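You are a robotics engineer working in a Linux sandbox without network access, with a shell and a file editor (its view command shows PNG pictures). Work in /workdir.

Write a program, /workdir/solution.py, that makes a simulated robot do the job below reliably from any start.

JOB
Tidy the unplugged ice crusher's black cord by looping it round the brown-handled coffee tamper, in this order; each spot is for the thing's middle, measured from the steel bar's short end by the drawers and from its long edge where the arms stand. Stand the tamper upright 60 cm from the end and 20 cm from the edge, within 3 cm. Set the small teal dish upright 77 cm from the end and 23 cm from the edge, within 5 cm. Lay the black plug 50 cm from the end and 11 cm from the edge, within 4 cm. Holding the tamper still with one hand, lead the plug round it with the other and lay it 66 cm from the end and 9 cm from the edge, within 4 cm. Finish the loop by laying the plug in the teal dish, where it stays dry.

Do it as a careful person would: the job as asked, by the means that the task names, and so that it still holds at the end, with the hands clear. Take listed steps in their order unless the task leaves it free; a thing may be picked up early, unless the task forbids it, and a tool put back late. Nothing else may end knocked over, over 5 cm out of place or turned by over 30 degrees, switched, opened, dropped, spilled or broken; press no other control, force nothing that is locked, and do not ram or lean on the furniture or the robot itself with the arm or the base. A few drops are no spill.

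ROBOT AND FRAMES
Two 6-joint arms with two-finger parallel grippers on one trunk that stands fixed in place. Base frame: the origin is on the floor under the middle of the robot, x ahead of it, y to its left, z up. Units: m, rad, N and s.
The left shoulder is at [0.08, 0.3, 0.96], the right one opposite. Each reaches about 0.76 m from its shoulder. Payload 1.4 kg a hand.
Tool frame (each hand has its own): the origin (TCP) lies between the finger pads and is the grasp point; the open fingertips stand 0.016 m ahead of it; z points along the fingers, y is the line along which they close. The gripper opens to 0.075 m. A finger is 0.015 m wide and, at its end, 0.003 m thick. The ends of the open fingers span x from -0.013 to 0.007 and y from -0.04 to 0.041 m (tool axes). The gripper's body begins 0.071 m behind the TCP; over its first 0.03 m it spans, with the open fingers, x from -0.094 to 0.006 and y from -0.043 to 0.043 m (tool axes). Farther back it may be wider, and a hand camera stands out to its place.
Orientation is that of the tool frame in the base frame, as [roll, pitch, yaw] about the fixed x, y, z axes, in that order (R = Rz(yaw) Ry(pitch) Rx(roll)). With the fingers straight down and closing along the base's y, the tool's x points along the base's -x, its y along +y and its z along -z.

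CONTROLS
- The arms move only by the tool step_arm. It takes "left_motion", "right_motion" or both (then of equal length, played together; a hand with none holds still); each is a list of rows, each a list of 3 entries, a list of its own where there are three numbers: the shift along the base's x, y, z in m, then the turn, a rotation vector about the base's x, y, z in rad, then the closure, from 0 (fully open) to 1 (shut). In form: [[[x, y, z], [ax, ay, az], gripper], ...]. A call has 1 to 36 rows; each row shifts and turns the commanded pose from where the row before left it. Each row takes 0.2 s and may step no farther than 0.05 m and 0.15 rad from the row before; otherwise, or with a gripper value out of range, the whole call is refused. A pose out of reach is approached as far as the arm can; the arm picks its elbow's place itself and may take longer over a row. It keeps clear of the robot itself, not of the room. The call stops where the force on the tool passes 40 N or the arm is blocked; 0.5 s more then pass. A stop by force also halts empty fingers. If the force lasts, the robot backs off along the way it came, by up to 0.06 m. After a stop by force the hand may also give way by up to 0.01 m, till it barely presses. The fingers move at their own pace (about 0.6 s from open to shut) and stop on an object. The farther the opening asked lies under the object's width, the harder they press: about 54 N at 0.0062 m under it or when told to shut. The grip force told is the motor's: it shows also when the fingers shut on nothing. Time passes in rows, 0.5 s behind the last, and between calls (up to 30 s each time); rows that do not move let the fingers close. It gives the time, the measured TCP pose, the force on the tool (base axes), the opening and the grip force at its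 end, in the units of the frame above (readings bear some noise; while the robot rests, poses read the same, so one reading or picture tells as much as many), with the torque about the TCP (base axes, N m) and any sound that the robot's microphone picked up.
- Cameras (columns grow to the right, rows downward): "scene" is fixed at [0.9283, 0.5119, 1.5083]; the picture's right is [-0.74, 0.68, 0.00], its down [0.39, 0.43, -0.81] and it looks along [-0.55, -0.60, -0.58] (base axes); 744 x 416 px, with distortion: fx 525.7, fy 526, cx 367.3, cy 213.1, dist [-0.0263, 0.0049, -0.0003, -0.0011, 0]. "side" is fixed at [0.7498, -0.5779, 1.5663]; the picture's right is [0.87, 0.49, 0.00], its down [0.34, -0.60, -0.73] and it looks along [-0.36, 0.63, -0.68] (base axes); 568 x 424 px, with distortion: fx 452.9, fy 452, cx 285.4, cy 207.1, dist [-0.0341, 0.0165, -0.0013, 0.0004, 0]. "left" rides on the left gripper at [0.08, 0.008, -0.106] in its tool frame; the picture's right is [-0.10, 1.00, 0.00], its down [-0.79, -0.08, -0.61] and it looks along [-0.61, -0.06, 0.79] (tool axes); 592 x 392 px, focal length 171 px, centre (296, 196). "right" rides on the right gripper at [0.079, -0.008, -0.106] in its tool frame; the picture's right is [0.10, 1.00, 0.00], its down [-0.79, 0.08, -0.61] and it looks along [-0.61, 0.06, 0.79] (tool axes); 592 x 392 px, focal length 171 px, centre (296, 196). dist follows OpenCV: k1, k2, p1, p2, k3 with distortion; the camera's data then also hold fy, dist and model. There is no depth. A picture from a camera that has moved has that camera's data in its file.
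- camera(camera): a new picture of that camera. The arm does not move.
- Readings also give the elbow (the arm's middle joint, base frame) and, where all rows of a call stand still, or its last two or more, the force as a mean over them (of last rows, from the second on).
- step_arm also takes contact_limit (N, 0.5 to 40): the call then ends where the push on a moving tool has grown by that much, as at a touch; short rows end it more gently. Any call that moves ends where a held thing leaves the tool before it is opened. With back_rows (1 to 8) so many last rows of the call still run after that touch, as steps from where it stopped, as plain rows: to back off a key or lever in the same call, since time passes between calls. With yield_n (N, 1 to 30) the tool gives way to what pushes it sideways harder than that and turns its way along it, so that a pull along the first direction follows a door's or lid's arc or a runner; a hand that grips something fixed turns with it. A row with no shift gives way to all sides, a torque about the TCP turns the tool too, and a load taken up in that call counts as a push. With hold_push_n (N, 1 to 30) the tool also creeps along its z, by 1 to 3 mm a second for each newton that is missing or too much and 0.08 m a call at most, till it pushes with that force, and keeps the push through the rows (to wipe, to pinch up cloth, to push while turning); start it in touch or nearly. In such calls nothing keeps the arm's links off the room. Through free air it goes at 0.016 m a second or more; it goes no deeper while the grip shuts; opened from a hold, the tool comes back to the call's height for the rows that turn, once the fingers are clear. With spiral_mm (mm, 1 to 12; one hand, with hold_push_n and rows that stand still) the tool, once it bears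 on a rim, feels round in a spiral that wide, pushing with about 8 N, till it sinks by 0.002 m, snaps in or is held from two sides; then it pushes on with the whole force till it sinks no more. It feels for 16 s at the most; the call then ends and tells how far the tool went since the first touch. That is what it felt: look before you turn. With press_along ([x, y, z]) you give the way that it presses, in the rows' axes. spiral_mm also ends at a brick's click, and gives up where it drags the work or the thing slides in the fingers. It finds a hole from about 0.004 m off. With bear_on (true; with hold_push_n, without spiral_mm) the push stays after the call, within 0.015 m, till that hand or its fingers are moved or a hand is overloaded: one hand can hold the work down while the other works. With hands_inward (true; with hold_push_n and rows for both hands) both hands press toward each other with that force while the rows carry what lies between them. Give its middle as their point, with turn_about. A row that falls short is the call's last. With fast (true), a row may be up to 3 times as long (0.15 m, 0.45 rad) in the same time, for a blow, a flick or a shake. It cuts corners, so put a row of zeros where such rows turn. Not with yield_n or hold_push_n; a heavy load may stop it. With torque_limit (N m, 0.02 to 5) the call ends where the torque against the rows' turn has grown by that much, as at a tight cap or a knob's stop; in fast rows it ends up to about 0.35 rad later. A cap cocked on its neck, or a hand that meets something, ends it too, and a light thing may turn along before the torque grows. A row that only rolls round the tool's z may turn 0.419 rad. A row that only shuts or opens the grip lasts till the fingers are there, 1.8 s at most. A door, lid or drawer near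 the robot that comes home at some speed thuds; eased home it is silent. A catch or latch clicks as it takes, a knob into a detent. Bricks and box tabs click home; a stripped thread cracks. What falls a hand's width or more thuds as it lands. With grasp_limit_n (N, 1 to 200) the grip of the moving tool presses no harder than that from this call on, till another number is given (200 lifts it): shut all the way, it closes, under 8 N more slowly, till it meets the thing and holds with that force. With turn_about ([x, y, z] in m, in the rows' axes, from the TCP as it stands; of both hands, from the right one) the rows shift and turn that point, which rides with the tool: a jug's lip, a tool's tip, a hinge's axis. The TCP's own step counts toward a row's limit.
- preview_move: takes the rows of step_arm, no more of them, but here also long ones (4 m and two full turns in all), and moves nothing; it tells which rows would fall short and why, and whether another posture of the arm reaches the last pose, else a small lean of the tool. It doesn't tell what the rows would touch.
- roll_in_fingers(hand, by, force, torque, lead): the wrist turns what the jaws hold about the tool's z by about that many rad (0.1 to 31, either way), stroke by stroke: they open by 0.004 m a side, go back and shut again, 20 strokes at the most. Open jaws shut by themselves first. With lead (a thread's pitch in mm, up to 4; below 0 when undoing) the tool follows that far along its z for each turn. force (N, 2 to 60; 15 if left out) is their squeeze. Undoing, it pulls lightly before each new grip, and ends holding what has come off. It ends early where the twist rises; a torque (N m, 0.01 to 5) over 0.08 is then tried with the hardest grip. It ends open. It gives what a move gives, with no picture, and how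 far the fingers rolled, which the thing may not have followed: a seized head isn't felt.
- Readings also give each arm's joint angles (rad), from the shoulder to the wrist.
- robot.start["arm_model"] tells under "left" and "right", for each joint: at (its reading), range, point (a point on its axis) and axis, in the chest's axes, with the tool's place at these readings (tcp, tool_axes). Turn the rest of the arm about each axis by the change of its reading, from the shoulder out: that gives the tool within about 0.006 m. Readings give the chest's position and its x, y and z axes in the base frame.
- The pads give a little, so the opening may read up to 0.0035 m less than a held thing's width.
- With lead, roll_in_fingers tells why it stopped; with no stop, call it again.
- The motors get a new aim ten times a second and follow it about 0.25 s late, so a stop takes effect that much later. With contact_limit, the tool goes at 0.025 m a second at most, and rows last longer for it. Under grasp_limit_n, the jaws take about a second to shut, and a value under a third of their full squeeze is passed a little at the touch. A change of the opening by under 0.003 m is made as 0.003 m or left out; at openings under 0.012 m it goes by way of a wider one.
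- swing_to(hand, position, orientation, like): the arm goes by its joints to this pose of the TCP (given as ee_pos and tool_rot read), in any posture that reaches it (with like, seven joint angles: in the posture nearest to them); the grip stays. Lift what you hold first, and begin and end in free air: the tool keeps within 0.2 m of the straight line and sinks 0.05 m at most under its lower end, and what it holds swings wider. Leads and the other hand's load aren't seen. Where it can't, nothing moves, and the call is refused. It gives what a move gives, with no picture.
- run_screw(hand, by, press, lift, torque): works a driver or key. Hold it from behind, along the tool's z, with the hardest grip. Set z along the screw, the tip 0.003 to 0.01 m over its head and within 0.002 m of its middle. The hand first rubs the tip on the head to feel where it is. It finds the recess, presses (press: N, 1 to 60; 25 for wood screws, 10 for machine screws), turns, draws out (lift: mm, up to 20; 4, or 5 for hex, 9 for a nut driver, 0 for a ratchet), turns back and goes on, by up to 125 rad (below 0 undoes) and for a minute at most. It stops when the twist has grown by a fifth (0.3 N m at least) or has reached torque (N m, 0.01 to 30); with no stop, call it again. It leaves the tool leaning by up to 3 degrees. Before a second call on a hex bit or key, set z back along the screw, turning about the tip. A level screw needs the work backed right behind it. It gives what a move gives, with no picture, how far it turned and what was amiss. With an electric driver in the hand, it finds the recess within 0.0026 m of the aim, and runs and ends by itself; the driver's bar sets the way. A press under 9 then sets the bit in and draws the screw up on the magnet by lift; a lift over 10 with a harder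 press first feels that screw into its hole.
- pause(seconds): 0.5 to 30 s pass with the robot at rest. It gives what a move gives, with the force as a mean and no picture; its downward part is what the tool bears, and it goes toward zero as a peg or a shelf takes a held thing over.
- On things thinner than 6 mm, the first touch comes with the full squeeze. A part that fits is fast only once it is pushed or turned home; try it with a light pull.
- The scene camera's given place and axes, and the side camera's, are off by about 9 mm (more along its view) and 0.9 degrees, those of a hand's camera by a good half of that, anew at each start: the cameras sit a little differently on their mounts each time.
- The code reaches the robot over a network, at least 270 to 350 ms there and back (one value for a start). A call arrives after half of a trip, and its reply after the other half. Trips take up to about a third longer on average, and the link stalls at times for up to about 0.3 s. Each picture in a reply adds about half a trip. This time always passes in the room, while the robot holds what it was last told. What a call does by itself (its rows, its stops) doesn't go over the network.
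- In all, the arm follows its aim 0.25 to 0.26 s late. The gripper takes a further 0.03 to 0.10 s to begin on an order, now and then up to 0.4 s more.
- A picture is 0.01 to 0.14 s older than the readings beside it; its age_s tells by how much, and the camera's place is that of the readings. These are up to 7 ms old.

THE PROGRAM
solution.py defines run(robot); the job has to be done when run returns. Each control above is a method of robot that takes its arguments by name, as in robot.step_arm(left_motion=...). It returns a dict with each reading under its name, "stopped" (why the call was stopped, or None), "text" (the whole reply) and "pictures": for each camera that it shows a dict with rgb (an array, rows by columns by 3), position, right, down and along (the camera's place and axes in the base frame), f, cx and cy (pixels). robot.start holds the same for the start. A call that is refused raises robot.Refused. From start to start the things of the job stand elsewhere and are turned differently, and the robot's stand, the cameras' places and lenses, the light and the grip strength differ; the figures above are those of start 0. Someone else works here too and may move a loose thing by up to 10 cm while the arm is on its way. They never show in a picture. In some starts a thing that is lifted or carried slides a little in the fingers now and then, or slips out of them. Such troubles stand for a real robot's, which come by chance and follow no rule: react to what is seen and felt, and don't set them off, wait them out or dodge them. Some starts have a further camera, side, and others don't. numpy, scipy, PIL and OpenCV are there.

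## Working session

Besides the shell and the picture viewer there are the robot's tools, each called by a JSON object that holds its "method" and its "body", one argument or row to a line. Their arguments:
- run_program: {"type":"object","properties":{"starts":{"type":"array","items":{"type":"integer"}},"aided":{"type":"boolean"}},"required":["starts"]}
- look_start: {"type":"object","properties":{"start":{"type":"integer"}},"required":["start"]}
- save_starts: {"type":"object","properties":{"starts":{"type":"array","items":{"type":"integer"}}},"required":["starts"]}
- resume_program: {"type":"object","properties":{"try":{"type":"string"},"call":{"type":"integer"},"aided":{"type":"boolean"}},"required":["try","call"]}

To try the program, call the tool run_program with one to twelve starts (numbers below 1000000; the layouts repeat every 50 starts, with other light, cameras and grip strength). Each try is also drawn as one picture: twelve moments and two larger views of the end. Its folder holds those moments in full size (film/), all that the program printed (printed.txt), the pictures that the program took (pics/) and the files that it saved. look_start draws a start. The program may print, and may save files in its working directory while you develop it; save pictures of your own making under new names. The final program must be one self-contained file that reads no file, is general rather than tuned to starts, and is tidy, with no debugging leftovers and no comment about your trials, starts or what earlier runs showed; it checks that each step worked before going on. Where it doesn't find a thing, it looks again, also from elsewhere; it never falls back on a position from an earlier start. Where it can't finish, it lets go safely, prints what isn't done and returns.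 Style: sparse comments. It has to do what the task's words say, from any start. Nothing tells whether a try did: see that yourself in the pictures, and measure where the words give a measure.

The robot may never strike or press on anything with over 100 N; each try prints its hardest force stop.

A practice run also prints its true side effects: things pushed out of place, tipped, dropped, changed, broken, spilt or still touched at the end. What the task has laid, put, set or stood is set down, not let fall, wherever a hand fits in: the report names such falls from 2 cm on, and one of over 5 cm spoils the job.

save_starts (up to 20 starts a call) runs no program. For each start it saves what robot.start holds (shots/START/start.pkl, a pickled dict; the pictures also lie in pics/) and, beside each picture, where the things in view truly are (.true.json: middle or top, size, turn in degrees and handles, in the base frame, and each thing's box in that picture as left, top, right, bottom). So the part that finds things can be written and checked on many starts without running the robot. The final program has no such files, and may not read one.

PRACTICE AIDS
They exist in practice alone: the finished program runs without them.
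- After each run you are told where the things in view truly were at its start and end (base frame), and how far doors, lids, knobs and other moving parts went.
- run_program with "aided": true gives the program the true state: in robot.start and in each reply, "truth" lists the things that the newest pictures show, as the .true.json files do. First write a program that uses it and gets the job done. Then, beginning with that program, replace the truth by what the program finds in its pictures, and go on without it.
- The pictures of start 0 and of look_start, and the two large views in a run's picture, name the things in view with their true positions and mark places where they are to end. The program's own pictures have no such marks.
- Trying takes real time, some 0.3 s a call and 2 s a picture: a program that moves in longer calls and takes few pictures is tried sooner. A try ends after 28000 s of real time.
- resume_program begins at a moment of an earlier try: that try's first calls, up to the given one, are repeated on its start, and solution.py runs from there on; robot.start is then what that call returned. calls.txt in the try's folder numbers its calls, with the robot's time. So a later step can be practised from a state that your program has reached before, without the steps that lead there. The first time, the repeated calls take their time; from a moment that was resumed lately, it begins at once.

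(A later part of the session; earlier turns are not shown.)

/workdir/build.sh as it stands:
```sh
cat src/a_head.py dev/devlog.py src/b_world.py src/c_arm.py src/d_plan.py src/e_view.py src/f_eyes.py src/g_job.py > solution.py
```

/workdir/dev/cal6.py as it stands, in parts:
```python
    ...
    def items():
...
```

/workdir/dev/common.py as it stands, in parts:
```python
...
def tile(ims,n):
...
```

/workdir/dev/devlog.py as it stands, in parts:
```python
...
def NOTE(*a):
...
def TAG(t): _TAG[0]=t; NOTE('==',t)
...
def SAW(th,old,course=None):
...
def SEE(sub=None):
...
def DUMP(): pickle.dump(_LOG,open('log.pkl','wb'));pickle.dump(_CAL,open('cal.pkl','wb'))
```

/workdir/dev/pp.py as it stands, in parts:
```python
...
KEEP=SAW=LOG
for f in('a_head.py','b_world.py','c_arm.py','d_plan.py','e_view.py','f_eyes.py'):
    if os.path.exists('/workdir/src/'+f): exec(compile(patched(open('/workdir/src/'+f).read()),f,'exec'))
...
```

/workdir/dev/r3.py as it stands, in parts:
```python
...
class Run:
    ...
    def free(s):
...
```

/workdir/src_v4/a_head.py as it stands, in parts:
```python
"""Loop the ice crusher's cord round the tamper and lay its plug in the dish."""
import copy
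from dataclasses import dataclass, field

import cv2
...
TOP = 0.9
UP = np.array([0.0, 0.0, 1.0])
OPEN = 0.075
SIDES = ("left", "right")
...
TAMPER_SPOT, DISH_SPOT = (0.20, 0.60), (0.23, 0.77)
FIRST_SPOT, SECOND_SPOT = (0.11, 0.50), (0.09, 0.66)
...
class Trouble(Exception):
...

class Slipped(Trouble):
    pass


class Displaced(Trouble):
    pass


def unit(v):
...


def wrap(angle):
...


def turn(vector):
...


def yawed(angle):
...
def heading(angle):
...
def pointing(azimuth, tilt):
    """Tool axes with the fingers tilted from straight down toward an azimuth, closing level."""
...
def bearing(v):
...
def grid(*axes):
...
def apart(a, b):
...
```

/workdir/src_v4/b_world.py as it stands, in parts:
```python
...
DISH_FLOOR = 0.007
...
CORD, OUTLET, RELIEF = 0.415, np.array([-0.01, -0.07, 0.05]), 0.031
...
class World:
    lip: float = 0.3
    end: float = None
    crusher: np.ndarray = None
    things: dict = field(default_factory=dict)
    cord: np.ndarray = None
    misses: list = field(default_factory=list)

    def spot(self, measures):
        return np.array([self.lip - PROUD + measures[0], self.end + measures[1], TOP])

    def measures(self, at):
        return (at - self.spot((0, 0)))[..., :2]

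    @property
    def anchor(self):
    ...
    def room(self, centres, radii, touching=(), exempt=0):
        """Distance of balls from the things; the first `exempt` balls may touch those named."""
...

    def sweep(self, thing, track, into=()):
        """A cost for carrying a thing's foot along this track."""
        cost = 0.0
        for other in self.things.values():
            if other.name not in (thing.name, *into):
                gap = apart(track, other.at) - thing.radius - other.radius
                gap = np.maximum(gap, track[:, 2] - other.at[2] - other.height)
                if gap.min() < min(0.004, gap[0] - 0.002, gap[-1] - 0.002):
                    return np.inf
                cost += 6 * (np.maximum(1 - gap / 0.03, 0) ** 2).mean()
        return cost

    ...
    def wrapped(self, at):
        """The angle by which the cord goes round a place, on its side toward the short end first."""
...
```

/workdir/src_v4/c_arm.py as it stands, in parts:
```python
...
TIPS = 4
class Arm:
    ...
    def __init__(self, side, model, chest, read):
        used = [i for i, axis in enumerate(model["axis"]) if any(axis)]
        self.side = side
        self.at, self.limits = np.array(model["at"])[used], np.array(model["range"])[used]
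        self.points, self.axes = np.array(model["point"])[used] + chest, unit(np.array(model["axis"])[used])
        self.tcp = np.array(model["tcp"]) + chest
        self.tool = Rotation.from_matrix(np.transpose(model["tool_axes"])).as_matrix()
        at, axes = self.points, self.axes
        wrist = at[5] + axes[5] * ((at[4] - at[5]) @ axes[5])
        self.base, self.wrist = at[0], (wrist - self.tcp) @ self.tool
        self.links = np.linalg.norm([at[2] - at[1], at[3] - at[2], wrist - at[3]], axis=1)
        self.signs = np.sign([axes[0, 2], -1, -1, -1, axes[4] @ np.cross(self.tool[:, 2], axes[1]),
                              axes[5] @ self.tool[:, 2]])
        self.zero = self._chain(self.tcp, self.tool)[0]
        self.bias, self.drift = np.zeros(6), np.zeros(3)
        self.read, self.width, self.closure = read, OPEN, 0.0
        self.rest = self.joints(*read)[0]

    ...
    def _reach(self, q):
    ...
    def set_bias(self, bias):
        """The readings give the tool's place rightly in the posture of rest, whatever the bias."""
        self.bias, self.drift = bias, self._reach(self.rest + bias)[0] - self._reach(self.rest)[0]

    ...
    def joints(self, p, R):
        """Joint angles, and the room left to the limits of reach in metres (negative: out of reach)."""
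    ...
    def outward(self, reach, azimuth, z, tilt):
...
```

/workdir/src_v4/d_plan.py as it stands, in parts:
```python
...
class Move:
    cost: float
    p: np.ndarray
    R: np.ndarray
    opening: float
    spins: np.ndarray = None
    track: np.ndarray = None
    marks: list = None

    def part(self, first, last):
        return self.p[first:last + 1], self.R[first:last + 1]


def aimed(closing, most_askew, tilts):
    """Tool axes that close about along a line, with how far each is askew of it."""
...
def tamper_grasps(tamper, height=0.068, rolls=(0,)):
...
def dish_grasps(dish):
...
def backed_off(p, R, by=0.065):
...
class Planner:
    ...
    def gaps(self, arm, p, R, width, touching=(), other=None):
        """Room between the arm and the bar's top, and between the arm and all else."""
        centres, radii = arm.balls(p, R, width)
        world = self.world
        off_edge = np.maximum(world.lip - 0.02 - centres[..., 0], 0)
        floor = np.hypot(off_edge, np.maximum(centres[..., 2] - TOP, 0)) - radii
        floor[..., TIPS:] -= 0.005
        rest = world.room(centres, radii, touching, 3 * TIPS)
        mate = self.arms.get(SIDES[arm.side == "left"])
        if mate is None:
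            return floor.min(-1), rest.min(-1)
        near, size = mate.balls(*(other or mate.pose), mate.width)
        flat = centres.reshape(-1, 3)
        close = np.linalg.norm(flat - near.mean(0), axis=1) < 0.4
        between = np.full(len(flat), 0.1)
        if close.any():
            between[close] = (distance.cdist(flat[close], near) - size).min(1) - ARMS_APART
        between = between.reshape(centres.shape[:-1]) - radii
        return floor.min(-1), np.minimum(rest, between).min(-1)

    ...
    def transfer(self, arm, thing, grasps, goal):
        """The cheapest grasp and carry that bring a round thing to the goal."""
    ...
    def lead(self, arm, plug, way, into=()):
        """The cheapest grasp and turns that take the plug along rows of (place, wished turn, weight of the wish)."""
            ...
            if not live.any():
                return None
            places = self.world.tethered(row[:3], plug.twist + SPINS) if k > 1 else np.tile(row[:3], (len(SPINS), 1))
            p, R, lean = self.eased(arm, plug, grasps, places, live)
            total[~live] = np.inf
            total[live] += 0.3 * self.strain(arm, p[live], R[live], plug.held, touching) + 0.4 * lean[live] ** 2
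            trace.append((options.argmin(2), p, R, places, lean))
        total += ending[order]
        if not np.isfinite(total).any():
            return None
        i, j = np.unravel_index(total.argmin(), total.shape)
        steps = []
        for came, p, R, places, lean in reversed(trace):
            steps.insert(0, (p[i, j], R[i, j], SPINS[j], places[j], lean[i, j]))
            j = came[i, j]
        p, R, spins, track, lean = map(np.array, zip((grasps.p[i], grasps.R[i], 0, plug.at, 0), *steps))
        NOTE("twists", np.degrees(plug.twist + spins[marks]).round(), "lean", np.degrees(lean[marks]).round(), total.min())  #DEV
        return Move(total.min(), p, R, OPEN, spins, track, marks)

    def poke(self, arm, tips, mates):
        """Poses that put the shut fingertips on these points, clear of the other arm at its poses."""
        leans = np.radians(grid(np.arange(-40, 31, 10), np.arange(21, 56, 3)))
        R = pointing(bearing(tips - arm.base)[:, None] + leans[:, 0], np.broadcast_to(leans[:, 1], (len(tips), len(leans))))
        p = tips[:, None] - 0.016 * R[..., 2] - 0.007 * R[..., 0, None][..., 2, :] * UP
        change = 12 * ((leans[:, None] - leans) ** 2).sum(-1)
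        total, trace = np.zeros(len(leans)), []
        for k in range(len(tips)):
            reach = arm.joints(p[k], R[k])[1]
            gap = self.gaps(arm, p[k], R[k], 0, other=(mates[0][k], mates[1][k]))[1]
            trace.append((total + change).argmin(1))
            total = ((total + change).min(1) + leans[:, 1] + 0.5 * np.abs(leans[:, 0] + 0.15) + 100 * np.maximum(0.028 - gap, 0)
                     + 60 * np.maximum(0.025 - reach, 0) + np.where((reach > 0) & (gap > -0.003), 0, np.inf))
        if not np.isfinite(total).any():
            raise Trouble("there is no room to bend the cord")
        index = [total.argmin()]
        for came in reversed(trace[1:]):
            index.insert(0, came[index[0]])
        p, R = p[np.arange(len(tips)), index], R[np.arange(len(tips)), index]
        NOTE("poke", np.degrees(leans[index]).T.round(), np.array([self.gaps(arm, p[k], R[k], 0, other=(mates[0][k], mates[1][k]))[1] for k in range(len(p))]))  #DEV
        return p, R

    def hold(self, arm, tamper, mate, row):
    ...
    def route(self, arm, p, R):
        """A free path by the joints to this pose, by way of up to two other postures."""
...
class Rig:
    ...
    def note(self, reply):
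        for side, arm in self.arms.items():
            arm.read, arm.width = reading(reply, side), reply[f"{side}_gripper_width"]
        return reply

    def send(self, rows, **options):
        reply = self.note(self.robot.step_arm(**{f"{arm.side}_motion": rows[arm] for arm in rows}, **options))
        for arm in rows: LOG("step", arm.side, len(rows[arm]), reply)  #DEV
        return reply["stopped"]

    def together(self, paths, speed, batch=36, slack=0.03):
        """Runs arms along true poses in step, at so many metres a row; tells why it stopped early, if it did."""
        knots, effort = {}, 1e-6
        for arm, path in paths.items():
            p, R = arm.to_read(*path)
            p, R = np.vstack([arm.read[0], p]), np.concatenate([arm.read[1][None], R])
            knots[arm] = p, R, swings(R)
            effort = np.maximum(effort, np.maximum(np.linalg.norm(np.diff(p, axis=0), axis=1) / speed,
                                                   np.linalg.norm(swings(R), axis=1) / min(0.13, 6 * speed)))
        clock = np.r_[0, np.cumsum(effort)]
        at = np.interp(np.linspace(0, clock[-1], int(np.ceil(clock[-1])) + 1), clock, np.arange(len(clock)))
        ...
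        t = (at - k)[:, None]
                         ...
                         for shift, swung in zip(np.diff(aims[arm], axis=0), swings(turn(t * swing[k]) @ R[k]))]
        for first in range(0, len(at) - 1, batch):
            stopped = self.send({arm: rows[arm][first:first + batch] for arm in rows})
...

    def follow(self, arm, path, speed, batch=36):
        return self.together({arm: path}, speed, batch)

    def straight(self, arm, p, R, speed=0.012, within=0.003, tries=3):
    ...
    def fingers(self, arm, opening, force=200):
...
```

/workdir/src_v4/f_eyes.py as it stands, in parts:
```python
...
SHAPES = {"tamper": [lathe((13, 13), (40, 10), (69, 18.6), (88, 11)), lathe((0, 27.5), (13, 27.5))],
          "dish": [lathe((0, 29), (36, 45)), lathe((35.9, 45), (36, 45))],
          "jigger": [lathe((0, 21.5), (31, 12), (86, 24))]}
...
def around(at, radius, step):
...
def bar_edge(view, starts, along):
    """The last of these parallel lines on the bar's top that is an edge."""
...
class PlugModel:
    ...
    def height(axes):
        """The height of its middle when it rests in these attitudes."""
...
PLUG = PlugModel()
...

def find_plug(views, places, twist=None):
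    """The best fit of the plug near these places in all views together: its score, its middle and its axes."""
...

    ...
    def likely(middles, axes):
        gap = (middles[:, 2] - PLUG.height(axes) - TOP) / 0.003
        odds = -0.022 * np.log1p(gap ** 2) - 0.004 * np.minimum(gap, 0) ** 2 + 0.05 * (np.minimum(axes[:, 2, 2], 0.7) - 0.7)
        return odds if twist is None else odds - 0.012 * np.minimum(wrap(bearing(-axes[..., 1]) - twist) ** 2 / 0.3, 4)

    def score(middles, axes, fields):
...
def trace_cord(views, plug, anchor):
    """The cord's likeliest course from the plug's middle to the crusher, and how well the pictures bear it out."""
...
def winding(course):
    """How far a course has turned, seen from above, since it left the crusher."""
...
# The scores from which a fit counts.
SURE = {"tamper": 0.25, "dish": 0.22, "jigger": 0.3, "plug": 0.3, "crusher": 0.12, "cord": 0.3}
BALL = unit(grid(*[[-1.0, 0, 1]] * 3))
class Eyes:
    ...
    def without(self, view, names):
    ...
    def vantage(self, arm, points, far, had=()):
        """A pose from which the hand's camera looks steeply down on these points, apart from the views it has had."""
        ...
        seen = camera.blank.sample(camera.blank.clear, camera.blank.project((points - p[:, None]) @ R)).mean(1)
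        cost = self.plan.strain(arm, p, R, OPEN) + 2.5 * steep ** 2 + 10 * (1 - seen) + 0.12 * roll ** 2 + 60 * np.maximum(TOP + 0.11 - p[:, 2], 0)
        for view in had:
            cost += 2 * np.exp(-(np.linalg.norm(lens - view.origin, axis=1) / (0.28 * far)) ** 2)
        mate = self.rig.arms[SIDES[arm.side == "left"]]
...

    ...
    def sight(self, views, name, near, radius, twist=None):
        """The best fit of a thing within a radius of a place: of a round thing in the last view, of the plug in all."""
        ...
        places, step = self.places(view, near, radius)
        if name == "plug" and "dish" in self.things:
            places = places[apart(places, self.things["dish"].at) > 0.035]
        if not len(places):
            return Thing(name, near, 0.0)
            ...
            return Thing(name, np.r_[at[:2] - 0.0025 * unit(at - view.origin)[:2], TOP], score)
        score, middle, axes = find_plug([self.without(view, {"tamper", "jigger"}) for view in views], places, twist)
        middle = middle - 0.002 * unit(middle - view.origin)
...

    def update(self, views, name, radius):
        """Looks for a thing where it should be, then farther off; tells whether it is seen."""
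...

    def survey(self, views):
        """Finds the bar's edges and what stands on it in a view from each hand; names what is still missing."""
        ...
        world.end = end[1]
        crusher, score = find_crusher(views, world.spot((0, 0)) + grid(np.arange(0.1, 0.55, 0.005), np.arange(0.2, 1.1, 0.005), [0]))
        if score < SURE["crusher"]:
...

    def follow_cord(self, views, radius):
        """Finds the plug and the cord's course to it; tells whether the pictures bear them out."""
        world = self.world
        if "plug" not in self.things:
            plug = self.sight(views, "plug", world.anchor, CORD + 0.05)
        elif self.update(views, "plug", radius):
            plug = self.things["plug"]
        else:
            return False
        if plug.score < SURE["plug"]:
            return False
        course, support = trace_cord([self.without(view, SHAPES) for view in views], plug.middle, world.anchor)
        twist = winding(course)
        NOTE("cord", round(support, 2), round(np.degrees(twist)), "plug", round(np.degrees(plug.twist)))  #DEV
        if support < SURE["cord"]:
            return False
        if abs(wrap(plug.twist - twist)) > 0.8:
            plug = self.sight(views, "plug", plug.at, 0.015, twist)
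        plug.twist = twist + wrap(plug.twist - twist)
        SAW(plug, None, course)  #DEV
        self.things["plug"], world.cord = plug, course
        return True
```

```bash
cd /workdir; python3 - <<'E'
import re
def sub(f,a,b):
    s=open('src/'+f).read();assert s.count(a)==1,(f,a,s.count(a));open('src/'+f,'w').write(s.replace(a,b))
sub('a_head.py','import copy\n','import copy\nimport re\n')
sub('a_head.py','''class Slipped(Trouble):
    pass


class Displaced(Trouble):
    pass
''','''class NoMove(Trouble):
    pass


class Unlooped(Trouble):
    pass
''')
sub('b_world.py','''    def sweep(self,''','''    def free(self, thing, at):
        """Whether a thing can be set down at a place."""
        return at[0] > self.lip + thing.radius and all(
            apart(at, other.at) > thing.radius + other.radius for other in self.things.values() if other.name != thing.name)

    def sweep(self,''')
sub('c_arm.py','self.bias, self.drift = np.zeros(6), np.zeros(3)','self.bias, self.drift, self.offset = np.zeros(6), np.zeros(3), np.zeros(3)')
sub('c_arm.py','self._reach(self.rest + bias)[0] - self._reach(self.rest)[0]','self._reach(self.rest + bias)[0] - self._reach(self.rest)[0] + self.offset')
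sub('d_plan.py','''        rest = world.room(centres, radii, touching, 3 * TIPS)
''','''        mount = np.hypot(apart(centres, arm.base), np.maximum(centres[..., 2] - 1, 0)) - 0.055
        mount[..., -5:] = 0.2
        rest = np.minimum(world.room(centres, radii, touching, 3 * TIPS), np.minimum(mount, apart(centres, 0) - 0.02) - radii)
''')
sub('d_plan.py','''        if not np.isfinite(total).any():
            raise Trouble("there is no room to bend the cord")
''','''        if not np.isfinite(total).any():
            return None
''')
sub('d_plan.py','np.where((reach > 0) & (gap > -0.003), 0, np.inf))','np.where((reach > 0) & (gap > 0.012), 0, np.inf))')
sub('d_plan.py','''len(p))]))  #DEV
        return p, R
''','''len(p))]).min())  #DEV
        return p, R
''')
sub('d_plan.py','NOTE("poke", np.degrees(leans[index]).T.round(),','NOTE("poke", np.degrees(leans[index[0]]).T.round(),')
sub('d_plan.py','''    marks: list = None
''','''    marks: list = None
    poke: tuple = None
''')
sub('d_plan.py','''        return reply["stopped"]

''','''        return reply

''')
s=open('src/d_plan.py').read();a=s.index('        for first in range(0, len(at) - 1, batch):');b=s.index('    def follow(self')
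s=s[:a]+'''        done, count = 0, len(at) - 1
        while done < count:
            reply = self.send({arm: rows[arm][done:done + batch] for arm in rows})
            if reply["stopped"]:
                return reply["stopped"]
            short = re.search(r"as far as the arm can: row (\\d+)", reply["text"])
            done = min(done + (int(short[1]) if short else batch), count)
            lags = {arm: arm.read[0] - aims[arm][done] for arm in rows}
            if batch < 36: NOTE("   lag", *lags.values())  #DEV
            if done < count and max(map(np.linalg.norm, lags.values())) > slack:
                if not short:
                    self.send({arm: [[np.clip(lag / 4, -0.025, 0.025).tolist(), [0, 0, 0], arm.closure]] * 4 for arm, lag in lags.items()})
                return "fell short"
        return None

'''+s[b:];open('src/d_plan.py','w').write(s)

# eyes
sub('f_eyes.py','def find_plug(views, places, twist=None):','def find_plug(views, places, twist=None, dish=None):')
sub('f_eyes.py','''        gap = (middles[:, 2] - PLUG.height(axes) - TOP) / 0.003
''','''        gap = (middles[:, 2] - PLUG.height(axes) - TOP) / 0.003
        if dish is not None:
            gap = np.where(apart(middles, dish) < 0.045, (gap - 4) / 2, gap)
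''')
sub('f_eyes.py','"cord": 0.3}','"cord": 0.42}')
sub('f_eyes.py','''+ 60 * np.maximum(TOP + 0.11 - p[:, 2], 0)
''','''+ 60 * np.maximum(TOP + 0.11 - p[:, 2], 0)
        cost += 30 * np.maximum(lens[:, 0] - self.world.crusher[0] + 0.08, 0)
''')
sub('f_eyes.py','''        if name == "plug" and "dish" in self.things:
            places = places[apart(places, self.things["dish"].at) > 0.035]
''','''        dish = self.things["dish"].at if name == "plug" else None
        if name == "plug" and not self.world.dish_used:
            places = places[apart(places, dish) > 0.035]
''')
sub('f_eyes.py','for view in views], places, twist)','for view in views], places, twist, dish)')
sub('b_world.py','''    cord: np.ndarray = None
''','''    cord: np.ndarray = None
    dish_used: bool = False
''')
s=open('src/f_eyes.py').read();a=s.index('    def survey(self, views):');b=s.index('        crusher, score = find_crusher')
s=s[:a]+'''    def survey(self, views, corner):
        """Finds the bar's edges and what stands on it in a view from each hand and one of its corner; names what is missing."""
        world = self.world
        lips = [bar_edge(view, grid(np.arange(0.2, 0.62, 0.001), [view.origin[1] - 0.3], [TOP]), [0, 0.6, 0]) for view in views + [corner]]
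        NOTE("lips", lips)  #DEV
        lips = np.array([lip[0] for lip in lips if lip is not None])
        agreeing = (np.abs(lips[:, None] - lips) < 0.015).sum(1) > 1
        if not agreeing.any():
            return "bar's long edge"
        world.lip = lips[agreeing].mean()
        end = bar_edge(corner, grid([world.lip + 0.02], np.arange(-1, -0.3, 0.001), [TOP]), [0.4, 0, 0])
        if end is None:
            return "bar's short end"
        world.end = end[1]
        if _TRUTH: NOTE("edges err", (1000 * (np.array([world.lip + 0.36, world.end + 1.143]) - _TRUTH["steel bar top"]["top"][:2])).round())  #DEV
'''+s[b:]
a=s.index('    def follow_cord(self')
s=s[:a]+'''    def follow_cord(self, views, radius):
        """Finds the plug and the cord's course to it; tells whether the pictures bear them out."""
        world, first = self.world, "plug" not in self.things
        world.cord = None
        if first:
            plug = self.sight(views, "plug", world.anchor, CORD + 0.05)
            plug.twist = 1.4 + wrap((plug.twist or 0) - 1.4)
            SAW(plug, None)  #DEV
            if plug.score < SURE["plug"]:
                return False
            self.things["plug"] = plug
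        elif not self.update(views, "plug", radius):
            return False
        plug = self.things["plug"]
        course, support = trace_cord([self.without(view, SHAPES) for view in views], plug.middle, world.anchor)
        twist = winding(course)
        NOTE("cord", round(support, 2), round(np.degrees(twist)), "plug", round(np.degrees(plug.twist)))  #DEV
        SAW(plug, None, course)  #DEV
        if support < SURE["cord"]:
            return False
        if abs(wrap(plug.twist - twist)) > 0.8:
            plug = self.sight(views, "plug", plug.at, 0.015, twist)
        plug.twist = twist + wrap(plug.twist - twist)
        self.things["plug"], world.cord = plug, course
        return True
'''
open('src/f_eyes.py','w').write(s)
E
cat > src/g_job.py <<'E'


# ---------------------------------------------------------------- the job

TRAVEL, CARRY, CREEP = 0.035, 0.013, 0.008
# Places for the plug while the cord is made ready, well away from the job's spots.
HANDOVER, REST = (0.06, 0.75), (0.09, 0.58)
# Each thing's spot, how far from it the thing may be seen, and where it is aimed.
SPOTS = {"tamper": (TAMPER_SPOT, 0.018, TAMPER_SPOT), "dish": (DISH_SPOT, 0.034, (0.222, 0.778))}


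class Job:
    def __init__(self, robot):
        self.rig = Rig(robot)
        self.left, self.right = self.arms = [self.rig.arms[side] for side in SIDES]
        self.world = World()
        self.things = self.world.things
        self.plan = Planner(self.world, self.rig.arms)
        self.eyes = Eyes(self.rig, self.plan)
        self.done = 0
        _J[0] = self  #DEV

    def go(self, arm, p, R):
        for _ in range(3):
            if not self.rig.follow(arm, self.plan.route(arm, p, R), TRAVEL):
                return
        raise Trouble(f"the {arm.side} arm is blocked")

    def home(self, arm):
        pose = arm.outward(0.27, 10 if arm is self.left else -10, 1.1, 28)
        if np.linalg.norm(arm.pose[0] - pose[0]) > 0.04:
            self.go(arm, *pose)

    # ---- looking

    def survey(self):
        for arm in self.arms:
            p, R = arm.pose
            self.rig.straight(arm, np.r_[p[:2], max(0.97, p[2])], R, TRAVEL, tries=1)
        for reach, swing, z, tilt in ((0.3, 0, 1.11, 30), (0.27, 10, 1.16, 34), (0.28, -8, 1.07, 24)):
            for arm in self.arms:
                self.go(arm, *arm.outward(reach, swing - 10 * (arm is self.left), z, tilt))
            views = [self.eyes.view(arm) for arm in self.arms]
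            p, R = self.right.outward(reach + 0.13, swing - 28, z, tilt + 4)
            self.go(self.right, p, R @ yawed(np.radians(55)))
            missing = self.eyes.survey(views, self.eyes.view(self.right))
            if not missing:
                return
        if missing != "jigger":
            raise Trouble(f"the {missing} was not found")

    def view_of(self, arm, points, far, had=()):
        self.go(arm, *self.eyes.vantage(arm, points, far, had))
        return self.eyes.view(arm)

    def find(self, arm, name):
        """Looks for a thing from where the hand is, then from one vantage after another."""
        views = [self.eyes.view(arm)]
        for far, radius in ((0, 0.13), (0.22, 0.13), (0.24, 0.15), (0.33, 0.2), (0.4, 0.4), (0.45, 0.5)):
            if far:
                views.append(self.view_of(arm, around(self.things[name].at, 0.3 * far, 0.03), far, views))
            if self.eyes.update(views[-2:], name, radius):
                return self.things[name]
        raise Trouble(f"the {name} is not to be seen where it can be taken")

    def inspect(self, arm, *by_way_of):
        """Finds the plug from above and traces the cord if it shows; gives the last view."""
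        world, views = self.world, []
        for far, radius in ((0.34, 0), (0.34, 0.13), (0.28, 0.2), (0.3, 0.3), (0.42, 0.5)):
            plug = self.things.get("plug")
            ends = np.array([plug.at if plug else world.spot((0.12, 0.42)), np.r_[world.anchor[:2] - [0.05, 0], TOP]])
            places = [*np.linspace(*ends, 3), *map(world.spot, by_way_of)]
            views.append(self.view_of(arm, np.vstack([around(at, 0.08, 0.04) for at in places]), far, views))
            if radius and self.eyes.follow_cord(views[-3:], radius):
                break
        if "plug" not in self.things:
            raise Trouble("the plug was not found")
        SEE()  #DEV
        return views[-1]

    def looped(self, at):
        """Whether the cord, as far as it was seen, goes round a place the right way."""
        if self.world.cord is not None: print("wrap", np.degrees(self.world.wrapped(at)).round(), apart(self.world.cord, at).min().round(3))  #DEV
        return self.world.cord is None or self.world.wrapped(at) > 0

    def check(self, arm):
        """Checks the loop, and that tamper and dish are still on their spots."""
        view = self.inspect(arm, (0.2, 0.45), (0.17, 0.66))
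        for name in SPOTS:
            if not self.eyes.update([view], name, 0.04) or self.misplaced(name):
                self.home(self.right)
                self.eyes.update([self.view_of(self.left, around(self.things[name].at, 0.1, 0.03), 0.26)], name, 0.13)
        self.home(self.right)
        if not self.looped(self.things["tamper"].at):
            raise Unlooped("the cord does not go round the tamper")
        for name in SPOTS:
            self.stand(name)

    # ---- handling

    def take(self, arm, name, planner, force=200):
        """Grips a thing as the planner says, after a close look, and gives the planned move."""
        self.world.misses = []
        for attempt in range(8):
            thing = self.things[name]
            move = planner(thing)
            if move is None:
                raise NoMove(f"the {arm.side} hand can't move the {name}")
            NOTE("plan", name, arm.side, move.cost, "tilt", np.degrees(np.arccos(-move.R[0, 2, 2])), "y", move.R[0, :, 1])  #DEV
            self.go(arm, *backed_off(move.p[0], move.R[0]))
            near = arm.pose[0]
            seen = self.find(arm, name)
            shift = seen.centre - thing.centre
            askew = abs((seen.axes[:, 1] - thing.axes[:, 1]) @ move.R[0, :, 1]) if name == "plug" else 0
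            if np.linalg.norm(shift) > 0.016 or askew > 0.4 + 0.1 * attempt:
                continue
            move.p[:2] += shift * [1, 1, 0]
            if np.linalg.norm(arm.pose[0] - near) > 0.01:
                self.go(arm, *backed_off(move.p[0], move.R[0]))
            self.rig.fingers(arm, move.opening)
            self.rig.straight(arm, *backed_off(move.p[0], move.R[0], 0.03), tries=1)
            self.rig.straight(arm, move.p[0], move.R[0])
            self.rig.fingers(arm, 0, force)
            self.eyes.view(arm)  #DEV
            if self.holds(arm, name):
                move.p = move.p + arm.pose[0] - move.p[0]
                return move
            print("missed", name, arm.width)  #DEV
            self.world.misses.append(move.R[0])
            self.release(arm, move.opening)
            self.find(arm, name)
        raise Trouble(f"the {name} could not be gripped")

    def holds(self, arm, name):
        return arm.width > 0.4 * self.things[name].held

    def release(self, arm, opening, rise=0.0):
        self.rig.fingers(arm, opening)
        p, R = arm.pose
        away = backed_off(p, R)[0] + rise * UP
        leant = turn(np.outer(np.arange(0, 0.5, 0.1), unit(np.cross(p - arm.base, UP)))) @ R
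        reach = arm.joints(np.tile(away, (len(leant), 1)), leant)[1]
        self.rig.follow(arm, (np.array([p + rise * UP, away]), np.array([R, leant[np.minimum(reach, 0).argmax()]])), CARRY)
        self.rig.fingers(arm, OPEN)

    def carry(self, arm, name, path):
        """Tells whether the thing came along to the path's end."""
        stopped = (self.rig.follow(arm, path, CARRY, 5 if name == "plug" else 36)
                   or self.rig.straight(arm, path[0][-1], path[1][-1], tries=1))
        if stopped: print("carry", stopped[-30:])  #DEV
        return not stopped and self.holds(arm, name)

    def put(self, arm, name, move, first=0, rise=0.0):
        """Makes the rest of a move, or as much of it as goes, sets the thing down and finds it again."""
        last = len(move.p) - 1
        if first == 0:
            self.rig.straight(arm, move.p[1], move.R[1], tries=1)
        if not (self.holds(arm, name) and self.carry(arm, name, move.part(first + 1, last - 1))):
            return self.break_off(arm, name, move)
        self.rig.straight(arm, move.p[last] - 0.002 * UP, move.R[last], CREEP, tries=2)
        return self.leave(arm, name, move, last, rise)

    def break_off(self, arm, name, move):
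        """Ends a move early: what is still held goes back to the last free place on its way."""
        p, R = arm.pose
        last = (np.linalg.norm(move.p - p, axis=1) + 0.04 * np.linalg.norm(move.R - R, axis=(1, 2))).argmin()
        if self.holds(arm, name):
            back = max(k for k in range(last + 1) if k < 2 or self.world.free(self.things[name], move.track[k]))
            if back < last:
                self.rig.follow(arm, [part[::-1] for part in move.part(back, last - 1)], CARRY)
            last = back
            self.rig.straight(arm, np.r_[arm.pose[0][:2], move.p[last, 2] - move.track[last, 2] + TOP], arm.pose[1], CREEP, tries=2)
        return self.leave(arm, name, move, last)

    def leave(self, arm, name, move, index, rise=0.0):
        thing = self.things[name]
        SEE("down")  #DEV
        thing.at = np.r_[(move.track[index] + arm.pose[0] - move.p[index])[:2], TOP]
        if name == "plug":
            thing.twist += move.spins[index]
            self.world.cord = None
        self.release(arm, min(OPEN, arm.width + thing.release - thing.held), rise)
        return self.find(arm, name)

    def shift(self, arm, name, goal):
        def planner(thing):
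            grasps = tamper_grasps(thing) if name == "tamper" else dish_grasps(thing)
            return self.plan.transfer(arm, thing, grasps, goal)
        return self.put(arm, name, self.take(arm, name, planner))

    def row(self, place, lift, wish, weight):
        """A point on the plug's way: where, how high, the cord's wished heading there, and the weight of that wish."""
        return np.r_[self.world.spot(place) + lift * UP, np.radians(wish) - self.things["plug"].twist, weight]

    def leading(self, arm, *ways, floor=0.0, into=()):
        """A planner for the first of these ways that the arm can go."""
        def planner(plug):
            for way in ways:
                rows = [self.row(*point) for point in way + [(way[-1][0], floor, *way[-1][2:])]]
                move = self.plan.lead(arm, plug, np.array([np.r_[plug.at, 0, 0], np.r_[plug.at[:2], rows[0][2], 0, 0]] + rows), into)
                if move:
                    return move
                NOTE("way fails")  #DEV
            return None
        return planner

    def lay(self, arm, *ways):
        return self.put(arm, "plug", self.take(arm, "plug", self.leading(arm, *ways)))

    # ---- making the cord ready

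    def park_tamper(self):
        world, tamper = self.world, self.things["tamper"]
        places = world.spot((0, 0)) + grid(np.arange(0.08, 0.3, 0.02), np.arange(0.8, 1.1, 0.02), [0])
        cost = (apart(places, tamper.at) + 0.5 * apart(places, world.spot(TAMPER_SPOT))
                + 5 * np.maximum(0.13 - apart(places, self.things["dish"].at), 0)
                + 5 * np.maximum(0.19 - apart(places, world.spot(HANDOVER)), 0)
                + 5 * np.maximum(0.26 - apart(places, world.spot(TAMPER_SPOT)), 0)
                + 3 * np.maximum(apart(places, self.left.base) - 0.6, 0))
        for _ in range(4):
            if apart(self.things["tamper"].at, places[cost.argmin()]) > 0.04:
                self.shift(self.left, "tamper", places[cost.argmin()])
        self.home(self.left)

    def unwinding(self, arm):
        """A planner that pulls the cord out, turns the plug against its curl and lays it between the arms."""
        def planner(plug):
            twist, (depth, along) = np.degrees(plug.twist), self.world.measures(plug.at)
            most, wish = (max(twist - 230, -60), max(twist - 170, -30)) if twist > -30 else (max(twist, -30),) * 2
            if along > 0.58:
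                ways = [[(-0.08, 0.66 if arm is self.left else 0.58)] * 2, [(-0.06, 0.7)] * 2]
            elif twist > 40:
                start = [(0.14, 0.41)] * int(depth > 0.2 and twist > 200)
                ways = [start + [(0.02, 0.47), (-0.1, 0.52), (-0.1, 0.56)], start + [(0.03, 0.52), (-0.07, 0.62), (-0.08, 0.68)]]
            else:
                ways = [[(0.04, 0.6)]]
            return self.leading(arm, *([(place, 0.025, most, 0.3) for place in way] + [(HANDOVER, 0.022, wish, 0.3)] for way in ways))(plug)
        return planner

    def stretching(self, plug):
        """Plans how the left hand pulls the cord out and gives it back, while the right one's fingertips press a bight into it."""
        anchor, rest = self.world.anchor, [(REST, 0.015, -60, 0.6)]
        for direction in np.radians([163, 156, 149]):
            way = [(self.world.measures(anchor + (CORD + RELIEF) * heading(direction)), 0.02, -45, 1), ((0.13, 0.61), 0.02, -70, 0.6)]
            move = self.leading(self.left, way + [((0.16, 0.57), 0.02, -70, 0.2)] + rest, way + rest,
                                [way[0], ((0.08, 0.6), 0.02, -70, 0.6)] + rest)(plug)
            if move is None:
                continue
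            taut, bent = move.marks[2:4]
            index = np.r_[taut, taut:bent + 1, bent]
            ends = (move.track + RELIEF * heading(plug.twist + move.spins))[index]
            span, near, far = apart(ends, anchor), 0.21, np.linspace(0.19, 0.18, len(index))
            angle = np.arccos(np.clip((near ** 2 + span ** 2 - far ** 2) / (2 * near * span), -1, 1))
            tips = anchor + near * heading(bearing(ends - anchor) + angle)
            tips[0] = anchor + near * heading(bearing(ends[0] - anchor) - 0.35)
            tips[-1] += 0.05 * unit(unit(anchor - tips[-1]) + unit(ends[-1] - tips[-1]))
            tips[:, 2] = TOP
            move.poke = self.plan.poke(self.right, tips, (move.p[index], move.R[index]))
            if move.poke:
                return move
        return None

    def hand_over(self):
        for attempt in range(7):
            plug = self.things["plug"]
            if plug.twist < np.radians(80 + 12 * attempt) and self.world.measures(plug.at)[1] > 0.56 and self.stretching(plug):
                return
            TAG(f"hand{attempt}")  #DEV
            moves = {arm: self.unwinding(arm)(plug) for arm in (self.right, self.left)[:1 + (attempt > 0)]}
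            arm = min(moves, key=lambda arm: moves[arm].cost if moves[arm] else np.inf)
            self.put(arm, "plug", self.take(arm, "plug", self.unwinding(arm)))
            self.inspect(arm)
            self.home(arm)
        raise Trouble("the cord could not be unwound")

    def bend_cord(self):
        left, right, rig = self.left, self.right, self.rig
        move = self.take(left, "plug", self.stretching)
        (p, R), (taut, bent) = move.poke, move.marks[2:4]
        if not self.carry(left, "plug", move.part(1, taut)):
            return self.break_off(left, "plug", move)
        SEE("taut")  #DEV
        plug = self.things.pop("plug")
        try:
            rig.fingers(right, 0, 10)
            self.go(right, p[0] + 0.07 * UP, R[0])
            rig.straight(right, p[0] + 0.025 * UP, R[0], tries=1)
            aim = p[0] - 0.014 * UP
            rig.straight(right, aim, R[0], CREEP, tries=1)
            NOTE("over", right.pose[0][2] - aim[2])  #DEV
            rig.straight(right, right.pose[0] + max(right.pose[0][2] - aim[2] - 0.004, 0) * UP, R[0], CREEP, tries=1)
            p[:, 2] += right.pose[0][2] - p[0, 2]
            stopped = rig.together({right: (p[1:-1], R[1:-1]), left: move.part(taut, bent)}, 0.011)
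            NOTE("lag", right.pose[0] - p[-2], left.pose[0] - move.p[bent], stopped)  #DEV
            SEE("push")  #DEV
            rig.straight(right, right.pose[0] + p[-1] - p[-2] + 0.01 * UP, R[-1], within=0.025, tries=2)
            self.release(right, 0, 0.04)
            self.home(right)
        finally:
            self.things["plug"] = plug
            self.put(left, "plug", move, bent)
        return plug

    def match_arms(self, by_left, by_right):
        """Takes up the difference between the two hands' sightings of one thing."""
        offset = (by_left - by_right) * [0.4, 0.7, 0]
        NOTE("offset", offset)  #DEV
        if apart(by_left, by_right) < 0.022:
            self.left.offset += offset
            for name in SPOTS:
                self.things[name].at = self.things[name].at - offset

    def make_bight(self):
        """Lays the cord so that it passes the tamper's spot on the side toward the short end."""
        world, spot = self.world, self.world.spot(TAMPER_SPOT)
        for _ in range(4):
            self.hand_over()
            TAG("bend")  #DEV
            self.bend_cord()
            self.home(self.left)
            seen = self.things["plug"].at
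            self.inspect(self.right, (0.2, 0.4))
            self.home(self.right)
            if world.cord is None:
                if apart(seen, world.spot(REST)) < 0.05:
                    return
            elif self.looped(spot) and apart(world.cord, spot).min() > 0.04:
                return self.match_arms(seen, self.things["plug"].at)
        raise Trouble("the cord could not be laid round the tamper's spot")

    # ---- the steps

    def misplaced(self, name):
        return apart(self.things[name].at, self.world.spot(SPOTS[name][0])) > SPOTS[name][1]

    def stand(self, name):
        for _ in range(5):
            if not self.misplaced(name):
                return
            self.shift(self.left, name, self.world.spot(SPOTS[name][2]))
        raise Trouble(f"the {name} is not on its spot")

    def lay_at(self, spot, aim, ways):
        """Lays the plug with the right hand; tells whether it lies on the spot."""
        for attempt in range(4):
            try:
                miss = self.world.measures(self.lay(self.right, *ways(aim)).at) - spot
            except NoMove:
                break
            SEE()  #DEV
            if np.linalg.norm(miss) < 0.028 + 0.002 * attempt:
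                return True
            if np.linalg.norm(miss) < 0.07:
                aim = aim - np.clip(0.5 * miss, -0.02, 0.02)
        return apart(self.things["plug"].at, self.world.spot(spot)) < 0.033

    def lay_first(self):
        def ways(aim):
            return [[(over, 0.015, -50, 0.05), (aim, 0.012, -50, 0.3)] for over in ((0.225, 0.435), (0.2, 0.44), (0.16, 0.46))]
        self.home(self.left)
        if not self.lay_at(FIRST_SPOT, np.array([0.115, 0.495]), ways):
            raise Trouble("the plug could not be laid on its first spot")

    def hold_tamper(self, aims):
        """Takes hold of the tamper; gives the first aim for the plug at which both hands have room."""
        chosen = None

        def planner(tamper):
            nonlocal chosen
            if self.misplaced("tamper"):
                return None
            holds = [(self.plan.hold(self.left, tamper, self.right, self.row(aim, 0, -65, 1.5)), aim, rank)
                     for rank, aim in enumerate(aims)]
            hold, chosen, _ = min((h for h in holds if h[0]), key=lambda h: h[0].cost + 1.2 * h[2], default=(None,) * 3)
            return hold

        for _ in range(3):
            self.stand("tamper")
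            try:
                self.take(self.left, "tamper", planner, 20)
                return np.array(chosen)
            except NoMove:
                continue
        raise Trouble("the tamper could not be held")

    def lead_round(self):
        def ways(aim):
            start = [((0.085, 0.58), 0.012, -60, 0.1)] * int(self.world.measures(self.things["plug"].at)[1] < 0.56)
            return [start + detour + [(aim, 0.012, -65, 0.5)] for detour in ([(aim + (-0.05, 0.01), 0.012, -60, 0.1)], [])]
        aims = np.array([(0.078, 0.664), (0.07, 0.653), (0.072, 0.64)])
        for _ in range(3):
            aim = self.hold_tamper(aims)
            NOTE("aim", aim)  #DEV
            laid = self.lay_at(SECOND_SPOT, aim, ways)
            self.home(self.right)
            self.release(self.left, OPEN)
            if laid:
                return
            miss = self.world.measures(self.things["plug"].at) - SECOND_SPOT
            aims -= np.clip(0.5 * miss, -0.015, 0.015) * (np.linalg.norm(miss) < 0.07)
            self.lay_first()
            self.home(self.right)
        raise Trouble("the plug could not be laid on its second spot")

    def lay_in_dish(self):
        def planner(plug):
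            way = [((0.15, 0.75), 0.045, -70, 0.2), (self.world.measures(self.things["dish"].at), 0.045, -60, 0.3)]
            return self.leading(self.left, way, way[1:], floor=DISH_FLOOR + 0.008, into=("dish",))(plug)
        for _ in range(4):
            move = self.take(self.left, "plug", planner)
            self.world.dish_used = True
            self.put(self.left, "plug", move, rise=0.025)
            self.check(self.left)
            if apart(self.things["plug"].centre, self.things["dish"].at) < 0.03:
                return
        raise Trouble("the plug is not in the dish")

    def attempt(self):
        self.done = 0
        TAG("park")  #DEV
        self.park_tamper()
        self.make_bight()
        for name in SPOTS:
            TAG(name)  #DEV
            self.stand(name)
            self.done += 1
        for step, arm in ((self.lay_first, self.right), (self.lead_round, self.left)):
            TAG(f"S{self.done + 1}")  #DEV
            step()
            self.check(arm)
            self.done += 1
        TAG("S5")  #DEV
        self.lay_in_dish()
        self.done += 1

    def run(self):
        self.survey()
        TAG("start")  #DEV
        self.inspect(self.right)
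        self.home(self.right)
        try:
            self.attempt()
        except Unlooped:
            self.home(self.left)
            self.attempt()

    def stand_clear(self):
        for arm in self.arms:
            if arm.closure > 0:
                self.release(arm, OPEN)
        for arm in self.arms:
            self.home(arm)


STEPS = ("stand the tamper", "set the dish", "lay the plug on its first spot", "lead it round the tamper", "lay it in the dish")


def run(robot):
    job = Job(robot)
    for part in (job.run, job.stand_clear):
        try:
            part()
        except (Trouble, robot.Refused) as trouble:
            print("Stopped:", trouble)
    if job.done < len(STEPS):
        print("Not done:", "; ".join(STEPS[job.done:]))
    DUMP()  #DEV
E
sed -i 's/^def DUMP(): .*/def DUMP(): pickle.dump(_LOG,open("log.pkl","wb"));pickle.dump(_CAL,open("cal.pkl","wb"))\nimport atexit/' dev/devlog.py
python3 - <<'E'
import numpy as np
exec(open('/workdir/src/a_head.py').read())
# which roll turns the camera toward -y?
for roll in (55,-55):
    R=pointing(np.radians(-28.),np.radians(34.))@yawed(np.radians(roll));print(roll,(R@[-.61,.06,.79]).round(2),(R@[.079,-.008,-.106]).round(2))
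E
```

```text
55 [ 0.46 -0.77 -0.43] [-0.06  0.1   0.06]
-55 [ 0.86  0.15 -0.49] [-0.11 -0.02  0.07]
```

```bash
cd /workdir; python3 - <<'E'
def sub(f,a,b):
    s=open('src/'+f).read();assert s.count(a)==1,(f,a,s.count(a));open('src/'+f,'w').write(s.replace(a,b))
sub('g_job.py','np.radians(55)','np.radians(80)')
sub('g_job.py','''                self.eyes.update([self.view_of(self.left, around(self.things[name].at, 0.1, 0.03), 0.26)], name, 0.13)
''','''                self.go(self.left, *self.eyes.vantage(self.left, around(self.things[name].at, 0.1, 0.03), 0.26))
                self.find(self.left, name)
''')
sub('g_job.py','    DUMP()  #DEV\n','')
E
sed -i '/^import atexit/d' dev/devlog.py
cat > dev/devtail.py <<'E'
_run=run
def run(robot):
    try: _run(robot)
    finally: DUMP()
E
echo 'cat src/a_head.py dev/devlog.py src/b_world.py src/c_arm.py src/d_plan.py src/e_view.py src/f_eyes.py src/g_job.py dev/devtail.py > solution.py' > build.sh; sh build.sh; python3 -c "import ast;ast.parse(open('solution.py').read())"; python3 -m pyflakes solution.py 2>&1 | head
```

```text
python3.13: No module named pyflakes
```

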